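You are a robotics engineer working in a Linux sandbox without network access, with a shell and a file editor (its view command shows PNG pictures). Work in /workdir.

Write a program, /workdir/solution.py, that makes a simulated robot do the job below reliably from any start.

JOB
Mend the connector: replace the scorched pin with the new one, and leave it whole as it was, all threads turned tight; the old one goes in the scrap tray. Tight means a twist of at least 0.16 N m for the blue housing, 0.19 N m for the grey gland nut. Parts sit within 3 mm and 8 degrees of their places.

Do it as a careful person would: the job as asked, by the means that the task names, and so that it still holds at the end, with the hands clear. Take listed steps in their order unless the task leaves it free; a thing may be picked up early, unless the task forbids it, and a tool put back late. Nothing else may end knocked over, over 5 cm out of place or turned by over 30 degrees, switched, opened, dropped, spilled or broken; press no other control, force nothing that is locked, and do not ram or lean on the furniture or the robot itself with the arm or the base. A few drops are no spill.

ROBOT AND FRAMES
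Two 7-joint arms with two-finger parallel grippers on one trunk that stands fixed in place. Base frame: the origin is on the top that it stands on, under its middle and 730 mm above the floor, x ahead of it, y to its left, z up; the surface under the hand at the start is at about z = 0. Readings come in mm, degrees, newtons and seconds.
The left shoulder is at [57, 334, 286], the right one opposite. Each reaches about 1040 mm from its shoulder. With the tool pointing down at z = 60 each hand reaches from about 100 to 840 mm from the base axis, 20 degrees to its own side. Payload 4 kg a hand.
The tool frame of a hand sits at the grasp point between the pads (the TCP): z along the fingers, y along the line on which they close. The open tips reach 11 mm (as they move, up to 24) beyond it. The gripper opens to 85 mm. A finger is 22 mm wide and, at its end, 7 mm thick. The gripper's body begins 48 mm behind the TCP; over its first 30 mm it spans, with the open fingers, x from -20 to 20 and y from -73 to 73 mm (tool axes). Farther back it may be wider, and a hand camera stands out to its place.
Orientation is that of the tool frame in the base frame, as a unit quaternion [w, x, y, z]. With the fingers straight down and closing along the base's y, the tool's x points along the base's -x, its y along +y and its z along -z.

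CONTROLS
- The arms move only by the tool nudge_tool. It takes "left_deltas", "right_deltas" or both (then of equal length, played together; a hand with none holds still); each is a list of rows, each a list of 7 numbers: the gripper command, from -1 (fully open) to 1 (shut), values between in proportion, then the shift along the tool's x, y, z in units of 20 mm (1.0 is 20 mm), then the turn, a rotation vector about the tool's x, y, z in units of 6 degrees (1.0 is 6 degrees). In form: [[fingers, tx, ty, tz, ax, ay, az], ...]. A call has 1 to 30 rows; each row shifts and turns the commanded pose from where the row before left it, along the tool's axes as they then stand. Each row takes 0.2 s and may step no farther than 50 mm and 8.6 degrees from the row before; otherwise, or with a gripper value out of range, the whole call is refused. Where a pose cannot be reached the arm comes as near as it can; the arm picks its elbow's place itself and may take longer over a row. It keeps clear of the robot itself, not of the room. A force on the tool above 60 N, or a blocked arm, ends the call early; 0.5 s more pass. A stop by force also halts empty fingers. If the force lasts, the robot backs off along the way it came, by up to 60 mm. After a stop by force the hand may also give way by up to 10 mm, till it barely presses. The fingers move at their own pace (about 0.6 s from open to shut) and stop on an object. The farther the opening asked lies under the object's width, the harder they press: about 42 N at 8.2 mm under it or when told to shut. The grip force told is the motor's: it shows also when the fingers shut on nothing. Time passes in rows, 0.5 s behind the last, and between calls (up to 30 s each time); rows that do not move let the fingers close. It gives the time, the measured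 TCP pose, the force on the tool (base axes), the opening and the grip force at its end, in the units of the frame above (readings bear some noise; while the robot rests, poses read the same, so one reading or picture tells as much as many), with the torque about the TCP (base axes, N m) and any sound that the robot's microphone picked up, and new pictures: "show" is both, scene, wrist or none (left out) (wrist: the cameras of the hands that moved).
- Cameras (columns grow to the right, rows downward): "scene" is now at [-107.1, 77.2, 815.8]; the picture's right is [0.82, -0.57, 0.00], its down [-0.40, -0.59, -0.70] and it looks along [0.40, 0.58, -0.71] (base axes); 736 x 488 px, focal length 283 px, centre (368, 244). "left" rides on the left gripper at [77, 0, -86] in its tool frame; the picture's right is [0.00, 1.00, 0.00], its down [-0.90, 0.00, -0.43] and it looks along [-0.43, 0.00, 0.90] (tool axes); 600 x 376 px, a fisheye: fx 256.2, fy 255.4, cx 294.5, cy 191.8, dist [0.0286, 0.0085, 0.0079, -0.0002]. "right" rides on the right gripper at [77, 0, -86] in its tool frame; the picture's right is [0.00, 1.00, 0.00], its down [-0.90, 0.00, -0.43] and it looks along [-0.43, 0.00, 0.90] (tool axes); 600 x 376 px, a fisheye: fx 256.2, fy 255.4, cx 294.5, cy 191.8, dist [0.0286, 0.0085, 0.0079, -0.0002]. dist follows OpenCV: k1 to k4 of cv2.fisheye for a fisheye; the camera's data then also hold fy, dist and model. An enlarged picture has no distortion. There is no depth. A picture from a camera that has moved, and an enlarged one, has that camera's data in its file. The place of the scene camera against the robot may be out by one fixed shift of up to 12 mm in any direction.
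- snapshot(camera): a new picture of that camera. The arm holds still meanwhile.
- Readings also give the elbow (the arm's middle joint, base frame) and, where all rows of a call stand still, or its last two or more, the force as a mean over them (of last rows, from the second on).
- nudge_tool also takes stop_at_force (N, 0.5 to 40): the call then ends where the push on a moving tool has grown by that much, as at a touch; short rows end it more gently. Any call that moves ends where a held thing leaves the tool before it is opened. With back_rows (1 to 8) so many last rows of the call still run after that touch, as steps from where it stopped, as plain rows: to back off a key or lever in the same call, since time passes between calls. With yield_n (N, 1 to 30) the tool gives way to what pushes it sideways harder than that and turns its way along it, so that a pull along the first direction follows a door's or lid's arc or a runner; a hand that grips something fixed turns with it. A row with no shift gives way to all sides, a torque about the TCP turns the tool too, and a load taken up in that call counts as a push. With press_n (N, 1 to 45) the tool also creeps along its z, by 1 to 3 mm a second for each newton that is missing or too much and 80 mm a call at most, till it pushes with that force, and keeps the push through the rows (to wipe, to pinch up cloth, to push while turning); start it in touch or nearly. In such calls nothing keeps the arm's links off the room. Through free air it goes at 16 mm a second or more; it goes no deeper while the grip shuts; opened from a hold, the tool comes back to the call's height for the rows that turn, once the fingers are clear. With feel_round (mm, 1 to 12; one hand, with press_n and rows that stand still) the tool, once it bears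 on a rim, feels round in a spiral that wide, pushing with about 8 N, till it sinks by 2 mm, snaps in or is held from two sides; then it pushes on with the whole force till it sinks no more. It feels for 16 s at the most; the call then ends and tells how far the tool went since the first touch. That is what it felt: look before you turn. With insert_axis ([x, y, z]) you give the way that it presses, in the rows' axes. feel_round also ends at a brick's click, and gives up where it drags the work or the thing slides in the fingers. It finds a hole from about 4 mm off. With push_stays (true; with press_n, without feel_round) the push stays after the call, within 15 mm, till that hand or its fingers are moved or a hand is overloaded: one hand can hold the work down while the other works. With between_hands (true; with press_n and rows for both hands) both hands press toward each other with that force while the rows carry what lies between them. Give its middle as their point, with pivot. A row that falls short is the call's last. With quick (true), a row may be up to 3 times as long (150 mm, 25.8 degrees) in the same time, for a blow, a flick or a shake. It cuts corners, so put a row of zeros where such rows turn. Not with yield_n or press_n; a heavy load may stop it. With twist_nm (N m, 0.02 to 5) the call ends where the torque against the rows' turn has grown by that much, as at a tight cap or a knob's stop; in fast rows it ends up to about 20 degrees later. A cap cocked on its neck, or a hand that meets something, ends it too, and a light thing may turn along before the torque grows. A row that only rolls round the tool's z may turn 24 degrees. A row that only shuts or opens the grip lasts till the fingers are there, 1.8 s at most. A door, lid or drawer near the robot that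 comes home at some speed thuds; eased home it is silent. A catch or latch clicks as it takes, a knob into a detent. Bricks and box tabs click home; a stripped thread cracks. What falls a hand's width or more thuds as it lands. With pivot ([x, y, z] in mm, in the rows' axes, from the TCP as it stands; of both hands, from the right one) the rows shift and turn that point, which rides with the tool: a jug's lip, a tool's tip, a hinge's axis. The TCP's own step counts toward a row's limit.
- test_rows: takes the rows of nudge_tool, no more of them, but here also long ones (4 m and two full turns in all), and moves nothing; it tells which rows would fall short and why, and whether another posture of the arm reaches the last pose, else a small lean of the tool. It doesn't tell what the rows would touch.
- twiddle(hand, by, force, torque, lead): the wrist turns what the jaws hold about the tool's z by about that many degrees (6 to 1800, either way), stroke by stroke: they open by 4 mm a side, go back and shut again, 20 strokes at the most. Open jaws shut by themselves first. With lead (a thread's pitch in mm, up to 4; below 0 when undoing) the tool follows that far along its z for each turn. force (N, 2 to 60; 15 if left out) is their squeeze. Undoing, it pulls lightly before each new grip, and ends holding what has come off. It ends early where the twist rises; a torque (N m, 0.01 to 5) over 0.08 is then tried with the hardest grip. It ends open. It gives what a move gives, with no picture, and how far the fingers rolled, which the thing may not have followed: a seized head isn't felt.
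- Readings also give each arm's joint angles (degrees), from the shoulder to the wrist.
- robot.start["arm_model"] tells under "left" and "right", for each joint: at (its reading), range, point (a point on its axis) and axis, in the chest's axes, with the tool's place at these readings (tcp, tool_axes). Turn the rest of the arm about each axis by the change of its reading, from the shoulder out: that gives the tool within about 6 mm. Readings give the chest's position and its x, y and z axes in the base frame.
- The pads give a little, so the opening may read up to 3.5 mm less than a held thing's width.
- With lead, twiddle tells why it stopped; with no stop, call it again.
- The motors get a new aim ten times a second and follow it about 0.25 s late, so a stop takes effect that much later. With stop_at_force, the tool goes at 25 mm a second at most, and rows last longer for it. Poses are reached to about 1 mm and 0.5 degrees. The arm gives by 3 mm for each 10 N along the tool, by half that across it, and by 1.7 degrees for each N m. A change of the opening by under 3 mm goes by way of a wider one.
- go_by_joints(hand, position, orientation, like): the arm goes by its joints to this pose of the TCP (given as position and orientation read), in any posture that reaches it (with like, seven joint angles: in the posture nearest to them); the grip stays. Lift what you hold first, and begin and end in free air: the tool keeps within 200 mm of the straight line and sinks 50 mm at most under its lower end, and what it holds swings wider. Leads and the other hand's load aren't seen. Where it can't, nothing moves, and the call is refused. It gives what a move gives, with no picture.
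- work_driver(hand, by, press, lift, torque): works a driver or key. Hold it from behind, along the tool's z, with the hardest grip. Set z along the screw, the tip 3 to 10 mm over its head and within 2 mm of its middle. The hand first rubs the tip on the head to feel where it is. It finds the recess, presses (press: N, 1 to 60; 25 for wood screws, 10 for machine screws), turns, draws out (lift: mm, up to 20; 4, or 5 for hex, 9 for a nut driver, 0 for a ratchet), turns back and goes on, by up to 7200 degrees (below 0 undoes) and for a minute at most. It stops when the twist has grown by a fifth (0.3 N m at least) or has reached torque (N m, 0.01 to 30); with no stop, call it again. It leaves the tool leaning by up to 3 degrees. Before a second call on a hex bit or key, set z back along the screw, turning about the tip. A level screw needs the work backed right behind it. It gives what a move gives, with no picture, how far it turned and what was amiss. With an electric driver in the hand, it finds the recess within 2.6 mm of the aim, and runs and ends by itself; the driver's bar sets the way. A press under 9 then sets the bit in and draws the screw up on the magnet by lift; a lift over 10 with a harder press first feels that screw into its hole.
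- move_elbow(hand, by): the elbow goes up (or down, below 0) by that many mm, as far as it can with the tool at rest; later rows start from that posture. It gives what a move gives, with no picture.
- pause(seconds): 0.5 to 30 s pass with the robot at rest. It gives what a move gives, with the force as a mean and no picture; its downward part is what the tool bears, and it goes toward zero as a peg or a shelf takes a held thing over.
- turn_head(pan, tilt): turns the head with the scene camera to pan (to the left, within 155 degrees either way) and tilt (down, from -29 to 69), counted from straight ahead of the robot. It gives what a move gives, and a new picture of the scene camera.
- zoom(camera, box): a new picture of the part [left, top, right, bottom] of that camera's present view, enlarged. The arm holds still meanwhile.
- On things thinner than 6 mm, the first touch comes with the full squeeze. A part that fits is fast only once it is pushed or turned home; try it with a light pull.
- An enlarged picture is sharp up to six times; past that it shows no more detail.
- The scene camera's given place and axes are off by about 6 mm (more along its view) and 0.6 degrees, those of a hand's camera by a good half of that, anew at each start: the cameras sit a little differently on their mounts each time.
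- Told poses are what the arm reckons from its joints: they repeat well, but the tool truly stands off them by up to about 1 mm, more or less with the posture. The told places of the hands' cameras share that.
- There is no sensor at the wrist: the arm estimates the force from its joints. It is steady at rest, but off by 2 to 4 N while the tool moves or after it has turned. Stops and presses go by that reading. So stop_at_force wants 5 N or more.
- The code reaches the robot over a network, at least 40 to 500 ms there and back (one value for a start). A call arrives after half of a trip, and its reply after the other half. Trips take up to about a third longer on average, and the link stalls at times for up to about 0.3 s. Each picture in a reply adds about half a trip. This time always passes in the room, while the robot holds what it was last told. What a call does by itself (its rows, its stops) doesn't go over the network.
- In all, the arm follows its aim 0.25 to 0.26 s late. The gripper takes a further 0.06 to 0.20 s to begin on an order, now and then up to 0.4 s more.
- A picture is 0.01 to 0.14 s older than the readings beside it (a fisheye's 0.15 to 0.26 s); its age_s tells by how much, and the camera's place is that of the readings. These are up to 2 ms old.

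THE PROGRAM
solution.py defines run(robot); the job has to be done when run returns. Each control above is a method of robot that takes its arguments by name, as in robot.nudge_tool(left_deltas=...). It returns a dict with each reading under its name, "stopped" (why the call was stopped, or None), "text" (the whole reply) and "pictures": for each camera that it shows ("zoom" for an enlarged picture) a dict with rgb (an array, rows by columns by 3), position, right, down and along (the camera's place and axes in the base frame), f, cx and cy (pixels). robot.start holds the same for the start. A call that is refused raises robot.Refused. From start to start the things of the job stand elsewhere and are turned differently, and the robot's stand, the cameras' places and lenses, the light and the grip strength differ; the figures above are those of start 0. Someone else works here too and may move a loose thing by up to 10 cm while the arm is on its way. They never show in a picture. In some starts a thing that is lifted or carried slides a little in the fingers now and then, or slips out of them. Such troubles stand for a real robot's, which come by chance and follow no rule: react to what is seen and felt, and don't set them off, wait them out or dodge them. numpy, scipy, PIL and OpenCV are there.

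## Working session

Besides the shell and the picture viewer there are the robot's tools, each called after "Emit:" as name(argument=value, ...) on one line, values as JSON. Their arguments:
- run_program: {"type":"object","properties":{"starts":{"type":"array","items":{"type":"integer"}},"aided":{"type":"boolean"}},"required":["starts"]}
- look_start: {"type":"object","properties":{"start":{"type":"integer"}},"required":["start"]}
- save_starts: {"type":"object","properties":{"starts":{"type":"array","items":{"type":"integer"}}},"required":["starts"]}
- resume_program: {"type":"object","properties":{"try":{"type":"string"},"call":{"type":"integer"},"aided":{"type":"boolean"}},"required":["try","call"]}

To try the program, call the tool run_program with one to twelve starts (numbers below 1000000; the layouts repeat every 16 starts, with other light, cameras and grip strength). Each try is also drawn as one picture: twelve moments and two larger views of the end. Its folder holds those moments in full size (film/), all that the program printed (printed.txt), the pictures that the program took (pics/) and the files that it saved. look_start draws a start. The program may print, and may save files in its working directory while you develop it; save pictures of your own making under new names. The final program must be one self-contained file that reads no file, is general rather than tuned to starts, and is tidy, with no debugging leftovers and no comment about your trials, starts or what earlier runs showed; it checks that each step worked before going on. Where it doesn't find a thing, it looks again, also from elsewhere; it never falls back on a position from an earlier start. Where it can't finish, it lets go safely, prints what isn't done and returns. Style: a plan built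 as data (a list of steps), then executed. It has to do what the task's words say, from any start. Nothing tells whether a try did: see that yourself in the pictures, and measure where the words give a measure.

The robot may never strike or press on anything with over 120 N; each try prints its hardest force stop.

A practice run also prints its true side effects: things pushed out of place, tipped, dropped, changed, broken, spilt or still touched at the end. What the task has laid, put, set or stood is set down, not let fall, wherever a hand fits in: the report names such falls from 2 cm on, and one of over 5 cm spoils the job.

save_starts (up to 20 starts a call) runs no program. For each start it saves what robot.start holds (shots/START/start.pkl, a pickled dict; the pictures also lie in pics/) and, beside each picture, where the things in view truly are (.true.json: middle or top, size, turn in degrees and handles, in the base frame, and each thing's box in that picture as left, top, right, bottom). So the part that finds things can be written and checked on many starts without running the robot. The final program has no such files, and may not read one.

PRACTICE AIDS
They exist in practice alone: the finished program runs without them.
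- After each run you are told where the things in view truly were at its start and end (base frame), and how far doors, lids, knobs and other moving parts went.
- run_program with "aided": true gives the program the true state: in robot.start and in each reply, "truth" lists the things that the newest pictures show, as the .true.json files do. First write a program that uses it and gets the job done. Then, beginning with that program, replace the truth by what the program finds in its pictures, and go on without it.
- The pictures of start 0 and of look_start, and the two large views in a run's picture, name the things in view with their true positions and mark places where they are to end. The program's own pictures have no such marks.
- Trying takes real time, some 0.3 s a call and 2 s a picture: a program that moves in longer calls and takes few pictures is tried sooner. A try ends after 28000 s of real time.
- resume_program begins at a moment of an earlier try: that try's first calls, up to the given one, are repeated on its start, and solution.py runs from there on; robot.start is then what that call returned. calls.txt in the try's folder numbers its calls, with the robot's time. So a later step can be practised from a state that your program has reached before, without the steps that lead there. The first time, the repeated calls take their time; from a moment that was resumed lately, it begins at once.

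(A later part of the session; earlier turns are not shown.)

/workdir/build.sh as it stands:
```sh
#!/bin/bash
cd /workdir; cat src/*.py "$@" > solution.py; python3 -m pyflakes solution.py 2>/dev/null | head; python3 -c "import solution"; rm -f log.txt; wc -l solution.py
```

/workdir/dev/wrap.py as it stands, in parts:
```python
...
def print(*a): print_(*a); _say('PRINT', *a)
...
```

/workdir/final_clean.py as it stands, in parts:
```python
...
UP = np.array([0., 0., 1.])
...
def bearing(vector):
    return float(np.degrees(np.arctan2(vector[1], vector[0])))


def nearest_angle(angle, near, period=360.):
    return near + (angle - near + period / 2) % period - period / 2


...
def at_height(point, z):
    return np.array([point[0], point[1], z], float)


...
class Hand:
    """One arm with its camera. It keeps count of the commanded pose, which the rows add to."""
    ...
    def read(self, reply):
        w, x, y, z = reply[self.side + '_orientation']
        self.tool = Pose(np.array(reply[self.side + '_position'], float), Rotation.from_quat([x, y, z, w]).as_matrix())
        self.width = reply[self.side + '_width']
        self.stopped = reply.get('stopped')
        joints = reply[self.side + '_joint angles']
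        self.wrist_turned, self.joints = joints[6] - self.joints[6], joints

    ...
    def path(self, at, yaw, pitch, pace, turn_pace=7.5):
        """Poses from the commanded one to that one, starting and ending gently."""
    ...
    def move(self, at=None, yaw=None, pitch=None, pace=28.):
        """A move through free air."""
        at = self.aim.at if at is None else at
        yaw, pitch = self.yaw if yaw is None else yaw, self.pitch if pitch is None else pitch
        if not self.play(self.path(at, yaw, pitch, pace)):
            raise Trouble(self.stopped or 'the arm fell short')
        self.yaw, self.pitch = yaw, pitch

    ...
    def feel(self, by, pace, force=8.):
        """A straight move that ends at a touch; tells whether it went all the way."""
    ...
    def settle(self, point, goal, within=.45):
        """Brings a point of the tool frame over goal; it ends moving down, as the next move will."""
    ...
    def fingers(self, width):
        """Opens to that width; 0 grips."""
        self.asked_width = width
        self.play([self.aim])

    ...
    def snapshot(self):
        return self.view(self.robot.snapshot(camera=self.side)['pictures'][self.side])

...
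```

Emit:
resume_program(try="044_start56", call=261, aided=true)

```text
start 56: the program ran to its end; ended at 633 s after 25 calls; force stops 0; side effects: none; picture: runs/046_start56/film.png
truly, at the start (base frame, mm): new pin middle [354.0, 424.0, 43.0], turned -135.0 degrees; black cord clamp middle [400.0, 548.0, 119.0], turned -135.0 degrees; blue shroud middle [399.0, 548.0, 49.0], turned -135.0 degrees; blue housing middle [400.0, 548.0, 105.0], turned -135.0 degrees; grey gland nut middle [400.0, 548.0, 143.0], turned -135.0 degrees; scrap top [251.0, 470.0, 14.0], turned -135.0 degrees; grey back box middle [346.0, 64.0, 13.0], turned -135.0 degrees; switch bar leaflet middle [513.0, -103.0, 133.0], turned -135.0 degrees; frame rest middle [410.0, 0.0, 5.0], turned -135.0 degrees; black grid middle [488.0, 78.0, 15.0], turned -135.0 degrees; white face plate middle [332.0, -78.0, 15.0], turned -135.0 degrees; steel holder middle [400.0, 548.0, 28.0], turned -135.0 degrees; repair work board middle [400.0, 548.0, 20.0], turned -135.0 degrees; red switch module middle [481.0, 184.0, 13.0], turned -135.0 degrees; cream dimmer knob middle [247.0, -71.0, 8.0], turned -135.0 degrees; black skirt ring middle [509.0, 431.0, 14.0], turned -135.0 degrees
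truly, at the end (base frame, mm): black cord clamp middle [400.0, 551.0, 119.0], turned -144.0 degrees; blue shroud middle [399.0, 549.0, 49.0], turned -144.0 degrees; blue housing middle [400.0, 549.0, 105.0], turned 47.0 degrees; grey gland nut middle [400.0, 549.0, 143.0], turned 47.0 degrees; scorched pin middle [251.0, 474.0, 19.0], turned 151.0 degrees; scrap top [251.0, 470.0, 14.0], turned -135.0 degrees; steel holder middle [400.0, 549.0, 28.0], turned -144.0 degrees; grey back box middle [346.0, 64.0, 13.0], turned -135.0 degrees; switch bar leaflet middle [513.0, -103.0, 133.0], turned -135.0 degrees; repair work board middle [400.0, 549.0, 20.0], turned -135.0 degrees; frame rest middle [410.0, 0.0, 5.0], turned -135.0 degrees; black grid middle [488.0, 78.0, 15.0], turned -135.0 degrees; white face plate middle [332.0, -78.0, 15.0], turned -135.0 degrees; black skirt ring middle [509.0, 431.0, 14.0], turned -135.0 degrees; scrap tray middle [251.0, 470.0, 21.0], turned -135.0 degrees; red switch module middle [481.0, 184.0, 13.0], turned -135.0 degrees
first {'name': 'blue shroud', 'centre': [400.0, 549.0, 49.0], 'yaw': -136.0, 'tilt': 0, 'foot_top_z': [24.0, 74.0]}
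first {'name': 'blue housing', 'centre': [400.0, 549.0, 105.0], 'yaw': 55.0, 'tilt': 0, 'foot_top_z': [66.0, 144.0]}
first {'name': 'grey gland nut', 'centre': [400.0, 549.0, 143.0], 'yaw': 55.0, 'tilt': 0, 'foot_top_z': [134.0, 153.0]}
first {'name': 'steel holder', 'centre': [400.0, 549.0, 28.0], 'yaw': -136.0, 'tilt': 0, 'foot_top_z': [10.0, 46.0]}
nut ['fingers rolled: 2.0', 'stopped: the twist at the wrist rose to the torque asked for']
nut {'name': 'blue shroud', 'centre': [400.0, 549.0, 49.0], 'yaw': -136.0, 'tilt': 0, 'foot_top_z': [24.0, 74.0]}
nut {'name': 'blue housing', 'centre': [400.0, 549.0, 105.0], 'yaw': 57.0, 'tilt': 0, 'foot_top_z': [66.0, 144.0]}
nut {'name': 'grey gland nut', 'centre': [400.0, 549.0, 143.0], 'yaw': 57.0, 'tilt': 0, 'foot_top_z': [134.0, 153.0]}
nut {'name': 'steel holder', 'centre': [400.0, 549.0, 28.0], 'yaw': -136.0, 'tilt': 0, 'foot_top_z': [10.0, 46.0]}
housing ['fingers rolled: 0.0', 'stopped: the twist at the wrist rose to the torque asked for']
housing {'name': 'blue shroud', 'centre': [399.0, 549.0, 49.0], 'yaw': -138.0, 'tilt': 0, 'foot_top_z': [24.0, 74.0]}
housing {'name': 'blue housing', 'centre': [400.0, 549.0, 105.0], 'yaw': 55.0, 'tilt': 0, 'foot_top_z': [66.0, 144.0]}
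housing {'name': 'grey gland nut', 'centre': [400.0, 549.0, 143.0], 'yaw': 55.0, 'tilt': 0, 'foot_top_z': [134.0, 153.0]}
housing {'name': 'steel holder', 'centre': [400.0, 549.0, 28.0], 'yaw': -138.0, 'tilt': 0, 'foot_top_z': [10.0, 46.0]}
housing ['fingers rolled: 1.0', 'stopped: the twist at the wrist rose to the torque asked for']
housing {'name': 'blue shroud', 'centre': [399.0, 549.0, 49.0], 'yaw': -144.0, 'tilt': 0, 'foot_top_z': [24.0, 74.0]}
housing {'name': 'blue housing', 'centre': [400.0, 549.0, 105.0], 'yaw': 47.0, 'tilt': 0, 'foot_top_z': [66.0, 144.0]}
housing {'name': 'grey gland nut', 'centre': [400.0, 549.0, 143.0], 'yaw': 47.0, 'tilt': 0, 'foot_top_z': [134.0, 153.0]}
housing {'name': 'steel holder', 'centre': [400.0, 549.0, 28.0], 'yaw': -144.0, 'tilt': 0, 'foot_top_z': [10.0, 46.0]}
```

```bash
cd /workdir && cat > dev/measure.py <<'E'

# ======== development: measure the twist of a finished connector
def run(robot):
    r = robot
    def show():
        reply = robot.snapshot(camera='right')
        reply2 = robot.snapshot(camera='scene')
        T = {t['name']: t for rp in (reply, reply2) for t in rp.get('truth') or []}
        return [T.get(n, {}).get('yaw') for n in ('steel holder', 'blue housing', 'grey gland nut')]
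    snap = robot.snapshot(camera='left')
    class R:
        start = {**robot.start, 'pictures': snap['pictures']}
        def __getattr__(s, n): return getattr(robot, n)
    hand = Hand(R(), 'left')
    at = hand.tool.at.copy()
    z = 117.7
    hand.fingers(72)
    hand.move(at_height(at, 200))
    hand.feel(UP * (z - 200), 5., 10.)
    hand.settle(np.zeros(3), at, .6)
    print('open', robot.pause(seconds=.5)['left_moment'], show())
    hand.fingers(0)
    y0 = hand.yaw
    print('shut', robot.pause(seconds=.5)['left_moment'], show())
    for d in [1, 2, 3, 4, 5, 6, 8, 10, 12, 15, 20, 30, 20, 12, 8, 6, 4, 2, 0, -2, -4]:
        hand.move(yaw=y0 + d)
        p = robot.pause(seconds=.5)
        hand.read(p)
        print(d, round(nearest_angle(bearing(hand.tool.axes[:, 1]) - 90, y0) - y0, 1), p['left_moment'][2], show())
    hand.fingers(72)
    hand.move(at_height(at, 290))
E
./build.sh dev/measure.py
```

```text
1603 solution.py
```

Emit:
resume_program(try="044_start56", call=261, aided=true)

```text
start 56: the program ran to its end; ended at 648 s after 97 calls; force stops 0; side effects: none; picture: runs/047_start56/film.png
truly, at the start (base frame, mm): new pin middle [354.0, 424.0, 43.0], turned -135.0 degrees; black cord clamp middle [400.0, 548.0, 119.0], turned -135.0 degrees; blue shroud middle [399.0, 548.0, 49.0], turned -135.0 degrees; blue housing middle [400.0, 548.0, 105.0], turned -135.0 degrees; grey gland nut middle [400.0, 548.0, 143.0], turned -135.0 degrees; scrap top [251.0, 470.0, 14.0], turned -135.0 degrees; grey back box middle [346.0, 64.0, 13.0], turned -135.0 degrees; switch bar leaflet middle [513.0, -103.0, 133.0], turned -135.0 degrees; frame rest middle [410.0, 0.0, 5.0], turned -135.0 degrees; black grid middle [488.0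, 78.0, 15.0], turned -135.0 degrees; white face plate middle [332.0, -78.0, 15.0], turned -135.0 degrees; steel holder middle [400.0, 548.0, 28.0], turned -135.0 degrees; repair work board middle [400.0, 548.0, 20.0], turned -135.0 degrees; red switch module middle [481.0, 184.0, 13.0], turned -135.0 degrees; cream dimmer knob middle [247.0, -71.0, 8.0], turned -135.0 degrees; black skirt ring middle [509.0, 431.0, 14.0], turned -135.0 degrees
truly, at the end (base frame, mm): black cord clamp middle [401.0, 551.0, 119.0], turned -137.0 degrees; blue shroud middle [400.0, 549.0, 49.0], turned -137.0 degrees; blue housing middle [400.0, 549.0, 105.0], turned 53.0 degrees; grey gland nut middle [400.0, 549.0, 143.0], turned 53.0 degrees; scorched pin middle [251.0, 474.0, 19.0], turned 151.0 degrees; scrap top [251.0, 470.0, 14.0], turned -135.0 degrees; steel holder middle [400.0, 549.0, 28.0], turned -137.0 degrees; grey back box middle [346.0, 64.0, 13.0], turned -135.0 degrees; switch bar leaflet middle [513.0, -103.0, 133.0], turned -135.0 degrees; repair work board middle [400.0, 549.0, 20.0], turned -135.0 degrees; frame rest middle [410.0, 0.0, 5.0], turned -135.0 degrees; black grid middle [488.0, 78.0, 15.0], turned -135.0 degrees; white face plate middle [332.0, -78.0, 15.0], turned -135.0 degrees; black skirt ring middle [509.0, 431.0, 14.0], turned -135.0 degrees; scrap tray middle [251.0, 470.0, 21.0], turned -135.0 degrees; red switch module middle [481.0, 184.0, 13.0], turned -135.0 degrees
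open [0.1, 0.59, 0.33] [-136.0, 55.0, 55.0]
shut [0.18, 0.65, 0.32] [-136.0, 55.0, 55.0]
1 0.5 0.0 [-136.0, 55.0, 55.0]
2 1.5 0.03 [-136.0, 56.0, 56.0]
3 2.4 0.04 [-136.0, 57.0, 57.0]
4 3.4 0.01 [-136.0, 58.0, 58.0]
5 4.4 0.06 [-136.0, 59.0, 59.0]
6 5.3 0.04 [-136.0, 60.0, 60.0]
8 7.3 0.05 [-136.0, 62.0, 62.0]
10 9.3 0.06 [-136.0, 64.0, 64.0]
12 11.3 0.14 [-135.0, 66.0, 66.0]
15 14.5 0.22 [-135.0, 70.0, 70.0]
20 20.0 0.29 [-135.0, 75.0, 75.0]
30 30.0 0.21 [-135.0, 85.0, 85.0]
20 20.4 0.33 [-135.0, 76.0, 75.0]
12 12.3 0.48 [-135.0, 68.0, 68.0]
8 8.3 0.47 [-135.0, 64.0, 64.0]
6 6.6 0.52 [-136.0, 62.0, 62.0]
4 4.5 0.59 [-136.0, 60.0, 60.0]
2 2.4 0.55 [-136.0, 58.0, 58.0]
0 0.6 0.5 [-136.0, 56.0, 56.0]
-2 -1.2 0.85 [-136.0, 54.0, 54.0]
-4 -2.9 0.9 [-137.0, 53.0, 53.0]
```

```bash
cd /workdir && ./build.sh && cmp solution.py final_clean.py && ls runs/044_start60/pics | head -80 | tr '\n' ' '; echo; grep -l "T black cord clamp" runs/*/log.txt | wc -l; for f in $(grep -l "T black cord clamp" runs/0[0-3]*/log.txt | tail -40); do echo $f $(grep "T black cord clamp" $f | tail -1); done
```

```text
1572 solution.py
000_left.json 000_left.png 000_right.json 000_right.png 000_scene.json 000_scene.png 005_left.json 005_left.png 007_zoom.json 007_zoom.png 008_left.json 008_left.png 011_zoom.json 011_zoom.png 012_left.json 012_left.png 014_zoom.json 014_zoom.png 017_zoom.json 017_zoom.png 019_zoom.json 019_zoom.png 020_left.json 020_left.png 023_zoom.json 023_zoom.png 024_left.json 024_left.png 027_zoom.json 027_zoom.png 031_zoom.json 031_zoom.png 058_zoom.json 058_zoom.png 062_zoom.json 062_zoom.png 068_zoom.json 068_zoom.png 072_zoom.json 072_zoom.png 076_zoom.json 076_zoom.png 085_zoom.json 085_zoom.png 088_zoom.json 088_zoom.png 094_zoom.json 094_zoom.png 097_zoom.json 097_zoom.png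 102_zoom.json 102_zoom.png 105_zoom.json 105_zoom.png 116_zoom.json 116_zoom.png 119_zoom.json 119_zoom.png 124_zoom.json 124_zoom.png 128_zoom.json 128_zoom.png 132_zoom.json 132_zoom.png 140_zoom.json 140_zoom.png 144_left.json 144_left.png 145_zoom.json 145_zoom.png 155_left.json 155_left.png 156_zoom.json 156_zoom.png 158_zoom.json 158_zoom.png 165_zoom.json 165_zoom.png 168_zoom.json 168_zoom.png 
54
runs/025_start20/log.txt T black cord clamp [402.0, 549.0, 119.0] -134.0 0 [109.0, 128.0]
runs/025_start21/log.txt T black cord clamp [400.0, 549.0, 119.0] -140.0 0 [109.0, 128.0]
runs/025_start22/log.txt T black cord clamp [400.0, 549.0, 119.0] -134.0 0 [109.0, 129.0]
runs/025_start23/log.txt T black cord clamp [400.0, 549.0, 119.0] -134.0 0 [109.0, 129.0]
runs/025_start24/log.txt T black cord clamp [401.0, 546.0, 119.0] -133.0 1 [109.0, 128.0]
runs/025_start25/log.txt T black cord clamp [401.0, 547.0, 119.0] -135.0 0 [109.0, 129.0]
runs/025_start26/log.txt T black cord clamp [401.0, 546.0, 119.0] -138.0 0 [109.0, 128.0]
runs/025_start27/log.txt T black cord clamp [402.0, 549.0, 119.0] -135.0 0 [109.0, 128.0]
runs/025_start28/log.txt T black cord clamp [399.0, 547.0, 119.0] -134.0 0 [109.0, 129.0]
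runs/025_start29/log.txt T black cord clamp [400.0, 548.0, 119.0] -134.0 0 [109.0, 128.0]
runs/027_start1/log.txt T black cord clamp [399.0, 546.0, 119.0] 124.0 0 [109.0, 129.0]
runs/027_start2/log.txt T black cord clamp [400.0, 617.0, 119.0] 66.0 0 [109.0, 128.0]
runs/027_start3/log.txt T black cord clamp [397.0, 550.0, 119.0] 76.0 0 [109.0, 128.0]
runs/027_start4/log.txt T black cord clamp [403.0, 551.0, 119.0] 14.0 0 [109.0, 128.0]
runs/028_start5/log.txt T black cord clamp [519.0, 569.0, 46.0] 142.0 0 [36.0, 55.0]
runs/028_start6/log.txt T black cord clamp [536.0, 553.0, 23.0] -24.0 133 [-3.0, 50.0]
runs/028_start7/log.txt T black cord clamp [430.0, 661.0, 46.0] -154.0 1 [36.0, 56.0]
runs/028_start8/log.txt T black cord clamp [400.0, 548.0, 119.0] -110.0 0 [109.0, 128.0]
runs/029_start1/log.txt T black cord clamp [401.0, 547.0, 119.0] -135.0 0 [109.0, 128.0]
runs/029_start2/log.txt T black cord clamp [415.0, 735.0, 46.0] -150.0 0 [36.0, 55.0]
runs/029_start3/log.txt T black cord clamp [430.0, 658.0, 46.0] -149.0 0 [36.0, 55.0]
runs/029_start4/log.txt T black cord clamp [422.0, 666.0, 46.0] -150.0 1 [36.0, 56.0]
runs/030_start5/log.txt T black cord clamp [419.0, 664.0, 46.0] 135.0 0 [36.0, 55.0]
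runs/030_start6/log.txt T black cord clamp [401.0, 549.0, 119.0] -120.0 0 [109.0, 128.0]
runs/030_start7/log.txt T black cord clamp [399.0, 550.0, 119.0] -136.0 0 [109.0, 128.0]
runs/030_start8/log.txt T black cord clamp [518.0, 563.0, 46.0] -120.0 0 [36.0, 55.0]
runs/031_start10/log.txt T black cord clamp [510.0, 581.0, 46.0] -120.0 0 [36.0, 55.0]
runs/031_start5/log.txt T black cord clamp [518.0, 569.0, 46.0] 161.0 0 [36.0, 55.0]
runs/031_start8/log.txt T black cord clamp [399.0, 547.0, 119.0] -135.0 0 [109.0, 129.0]
runs/031_start9/log.txt T black cord clamp [514.0, 575.0, 46.0] -120.0 1 [36.0, 55.0]
runs/032_start10/log.txt T black cord clamp [510.0, 581.0, 46.0] -120.0 0 [36.0, 55.0]
runs/032_start11/log.txt T black cord clamp [398.0, 550.0, 119.0] -140.0 0 [109.0, 128.0]
runs/032_start12/log.txt T black cord clamp [400.0, 547.0, 119.0] -140.0 0 [109.0, 128.0]
runs/032_start9/log.txt T black cord clamp [399.0, 548.0, 119.0] -135.0 0 [109.0, 128.0]
runs/033_start0/log.txt T black cord clamp [400.0, 618.0, 119.0] -111.0 0 [109.0, 128.0]
runs/033_start1/log.txt T black cord clamp [400.0, 547.0, 119.0] -135.0 0 [109.0, 129.0]
runs/033_start13/log.txt T black cord clamp [401.0, 549.0, 119.0] -165.0 1 [109.0, 129.0]
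runs/033_start14/log.txt T black cord clamp [435.0, 582.0, 119.0] 121.0 0 [109.0, 128.0]
runs/033_start2/log.txt T black cord clamp [399.0, 618.0, 119.0] -135.0 0 [109.0, 128.0]
runs/033_start3/log.txt T black cord clamp [400.0, 548.0, 119.0] -93.0 0 [109.0, 128.0]
```

```bash
cd /workdir && python - <<'E'
from PIL import Image, ImageDraw
import glob,os
for s in (60,61):
    fs=sorted(glob.glob(f'runs/044_start{s}/pics/*_zoom.png'))
    print([os.path.basename(f)[:3] for f in fs])
fs=sorted(glob.glob('runs/044_start60/pics/*_zoom.png'))
pick=[f for f in fs if 55<int(os.path.basename(f)[:3])<90 or 185<int(os.path.basename(f)[:3])<226][:16]
W=380
im=Image.new('RGB',(W*4,W*((len(pick)+3)//4)))
for i,f in enumerate(pick):
    a=Image.open(f).convert('RGB').resize((W,W)); ImageDraw.Draw(a).text((5,5),os.path.basename(f),fill='yellow'); im.paste(a,((i%4)*W,(i//4)*W))
im.save('tmp/clamp60.png')
E
```

```text
['007', '011', '014', '017', '019', '023', '027', '031', '058', '062', '068', '072', '076', '085', '088', '094', '097', '102', '105', '116', '119', '124', '128', '132', '140', '145', '156', '158', '165', '168', '173', '176', '180', '187', '190', '195', '198', '202', '207', '210', '218', '221', '226', '231', '234', '241', '244', '247', '278', '280', '288']
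['007', '011', '014', '017', '019', '023', '027', '031', '063', '067', '073', '077', '081', '087', '091', '097', '100', '105', '108', '116', '120', '125', '128', '133', '140', '144', '155', '158', '164', '168', '174', '178', '182', '188', '191', '197', '200', '204', '211', '214', '223', '226', '230', '236', '239', '245', '249', '252', '283', '285', '293']
```

View /workdir/tmp/clamp60.png

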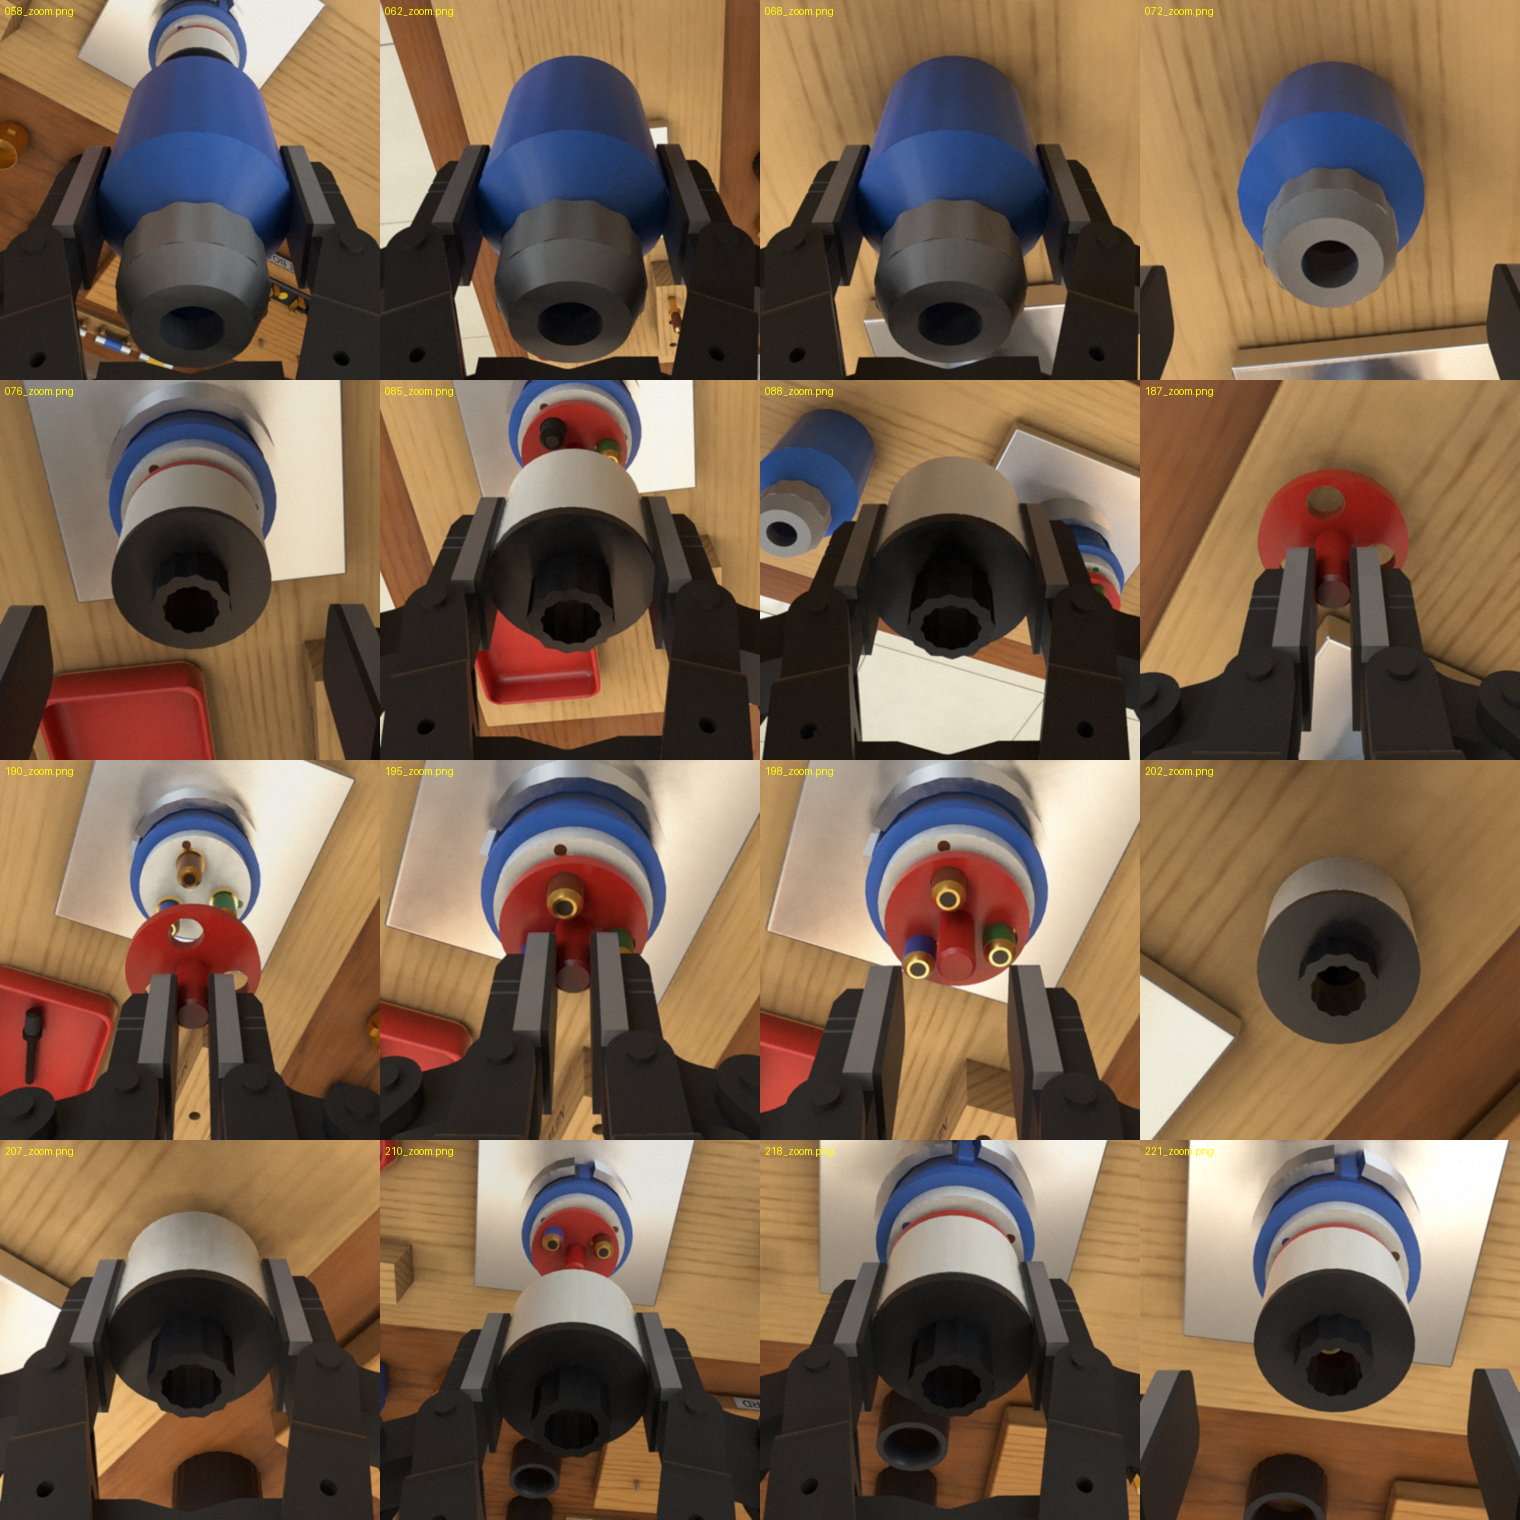

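```bash
cd /workdir && sed -i '1i\\' src/b_shapes.py && sed -i '1i\\' src/c_vision.py && ./build.sh && diff solution.py final_clean.py; grep -n -B3 -A2 "^# -----" solution.py | head -50; awk 'length>120' solution.py; grep -n " $" solution.py | head; python - <<'E'
import ast,re
src=open('solution.py').read(); t=ast.parse(src)
names=[n.name for n in ast.walk(t) if isinstance(n,(ast.FunctionDef,ast.ClassDef))]
print('unused:',[n for n in names if len(re.findall(r'\b'+re.escape(n)+r'\b',src))<2 and not n.startswith('__')])
consts=[x.id for n in t.body if isinstance(n,ast.Assign) for tg in n.targets for x in ast.walk(tg) if isinstance(x,ast.Name)]
print('unused consts:',[n for n in consts if len(re.findall(r'\b'+n+r'\b',src))<2])
E
cp solution.py final_clean.py
```

```text
1574 solution.py
94d93
< 
194d192
< 
11-import numpy as np
12-from scipy.spatial.transform import Rotation
13-
14:# ---------------------------------------------------------------- geometry
15-
16-UP = np.array([0., 0., 1.])
--
92-    return turn(UP * yaw) @ np.diag([-1., 1., -1.]) @ turn([0, pitch, 0])
93-
94-
95:# ---------------------------------------------------------------- the parts
96-
97-Wall = namedtuple('Wall', 'r0 z0 r1 z1 cue x y', defaults=(0., 0.))
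--
193-TRAY_SIZE, TRAY_FLOOR = np.array([110., 80.]), 4.
194-
195-
196:# ---------------------------------------------------------------- pictures
197-
198-def finger_reach(width):
--
510-    return None
511-
512-
513:# ---------------------------------------------------------------- the hand
514-
515-class Trouble(Exception):
--
658-        return self.view(reply['pictures']['zoom'])
659-
660-
661:# ---------------------------------------------------------------- the job
662-
663-BOARD_LEVEL = 10.       # the board's top, as a first guess
unused: ['run']
unused consts: []
```

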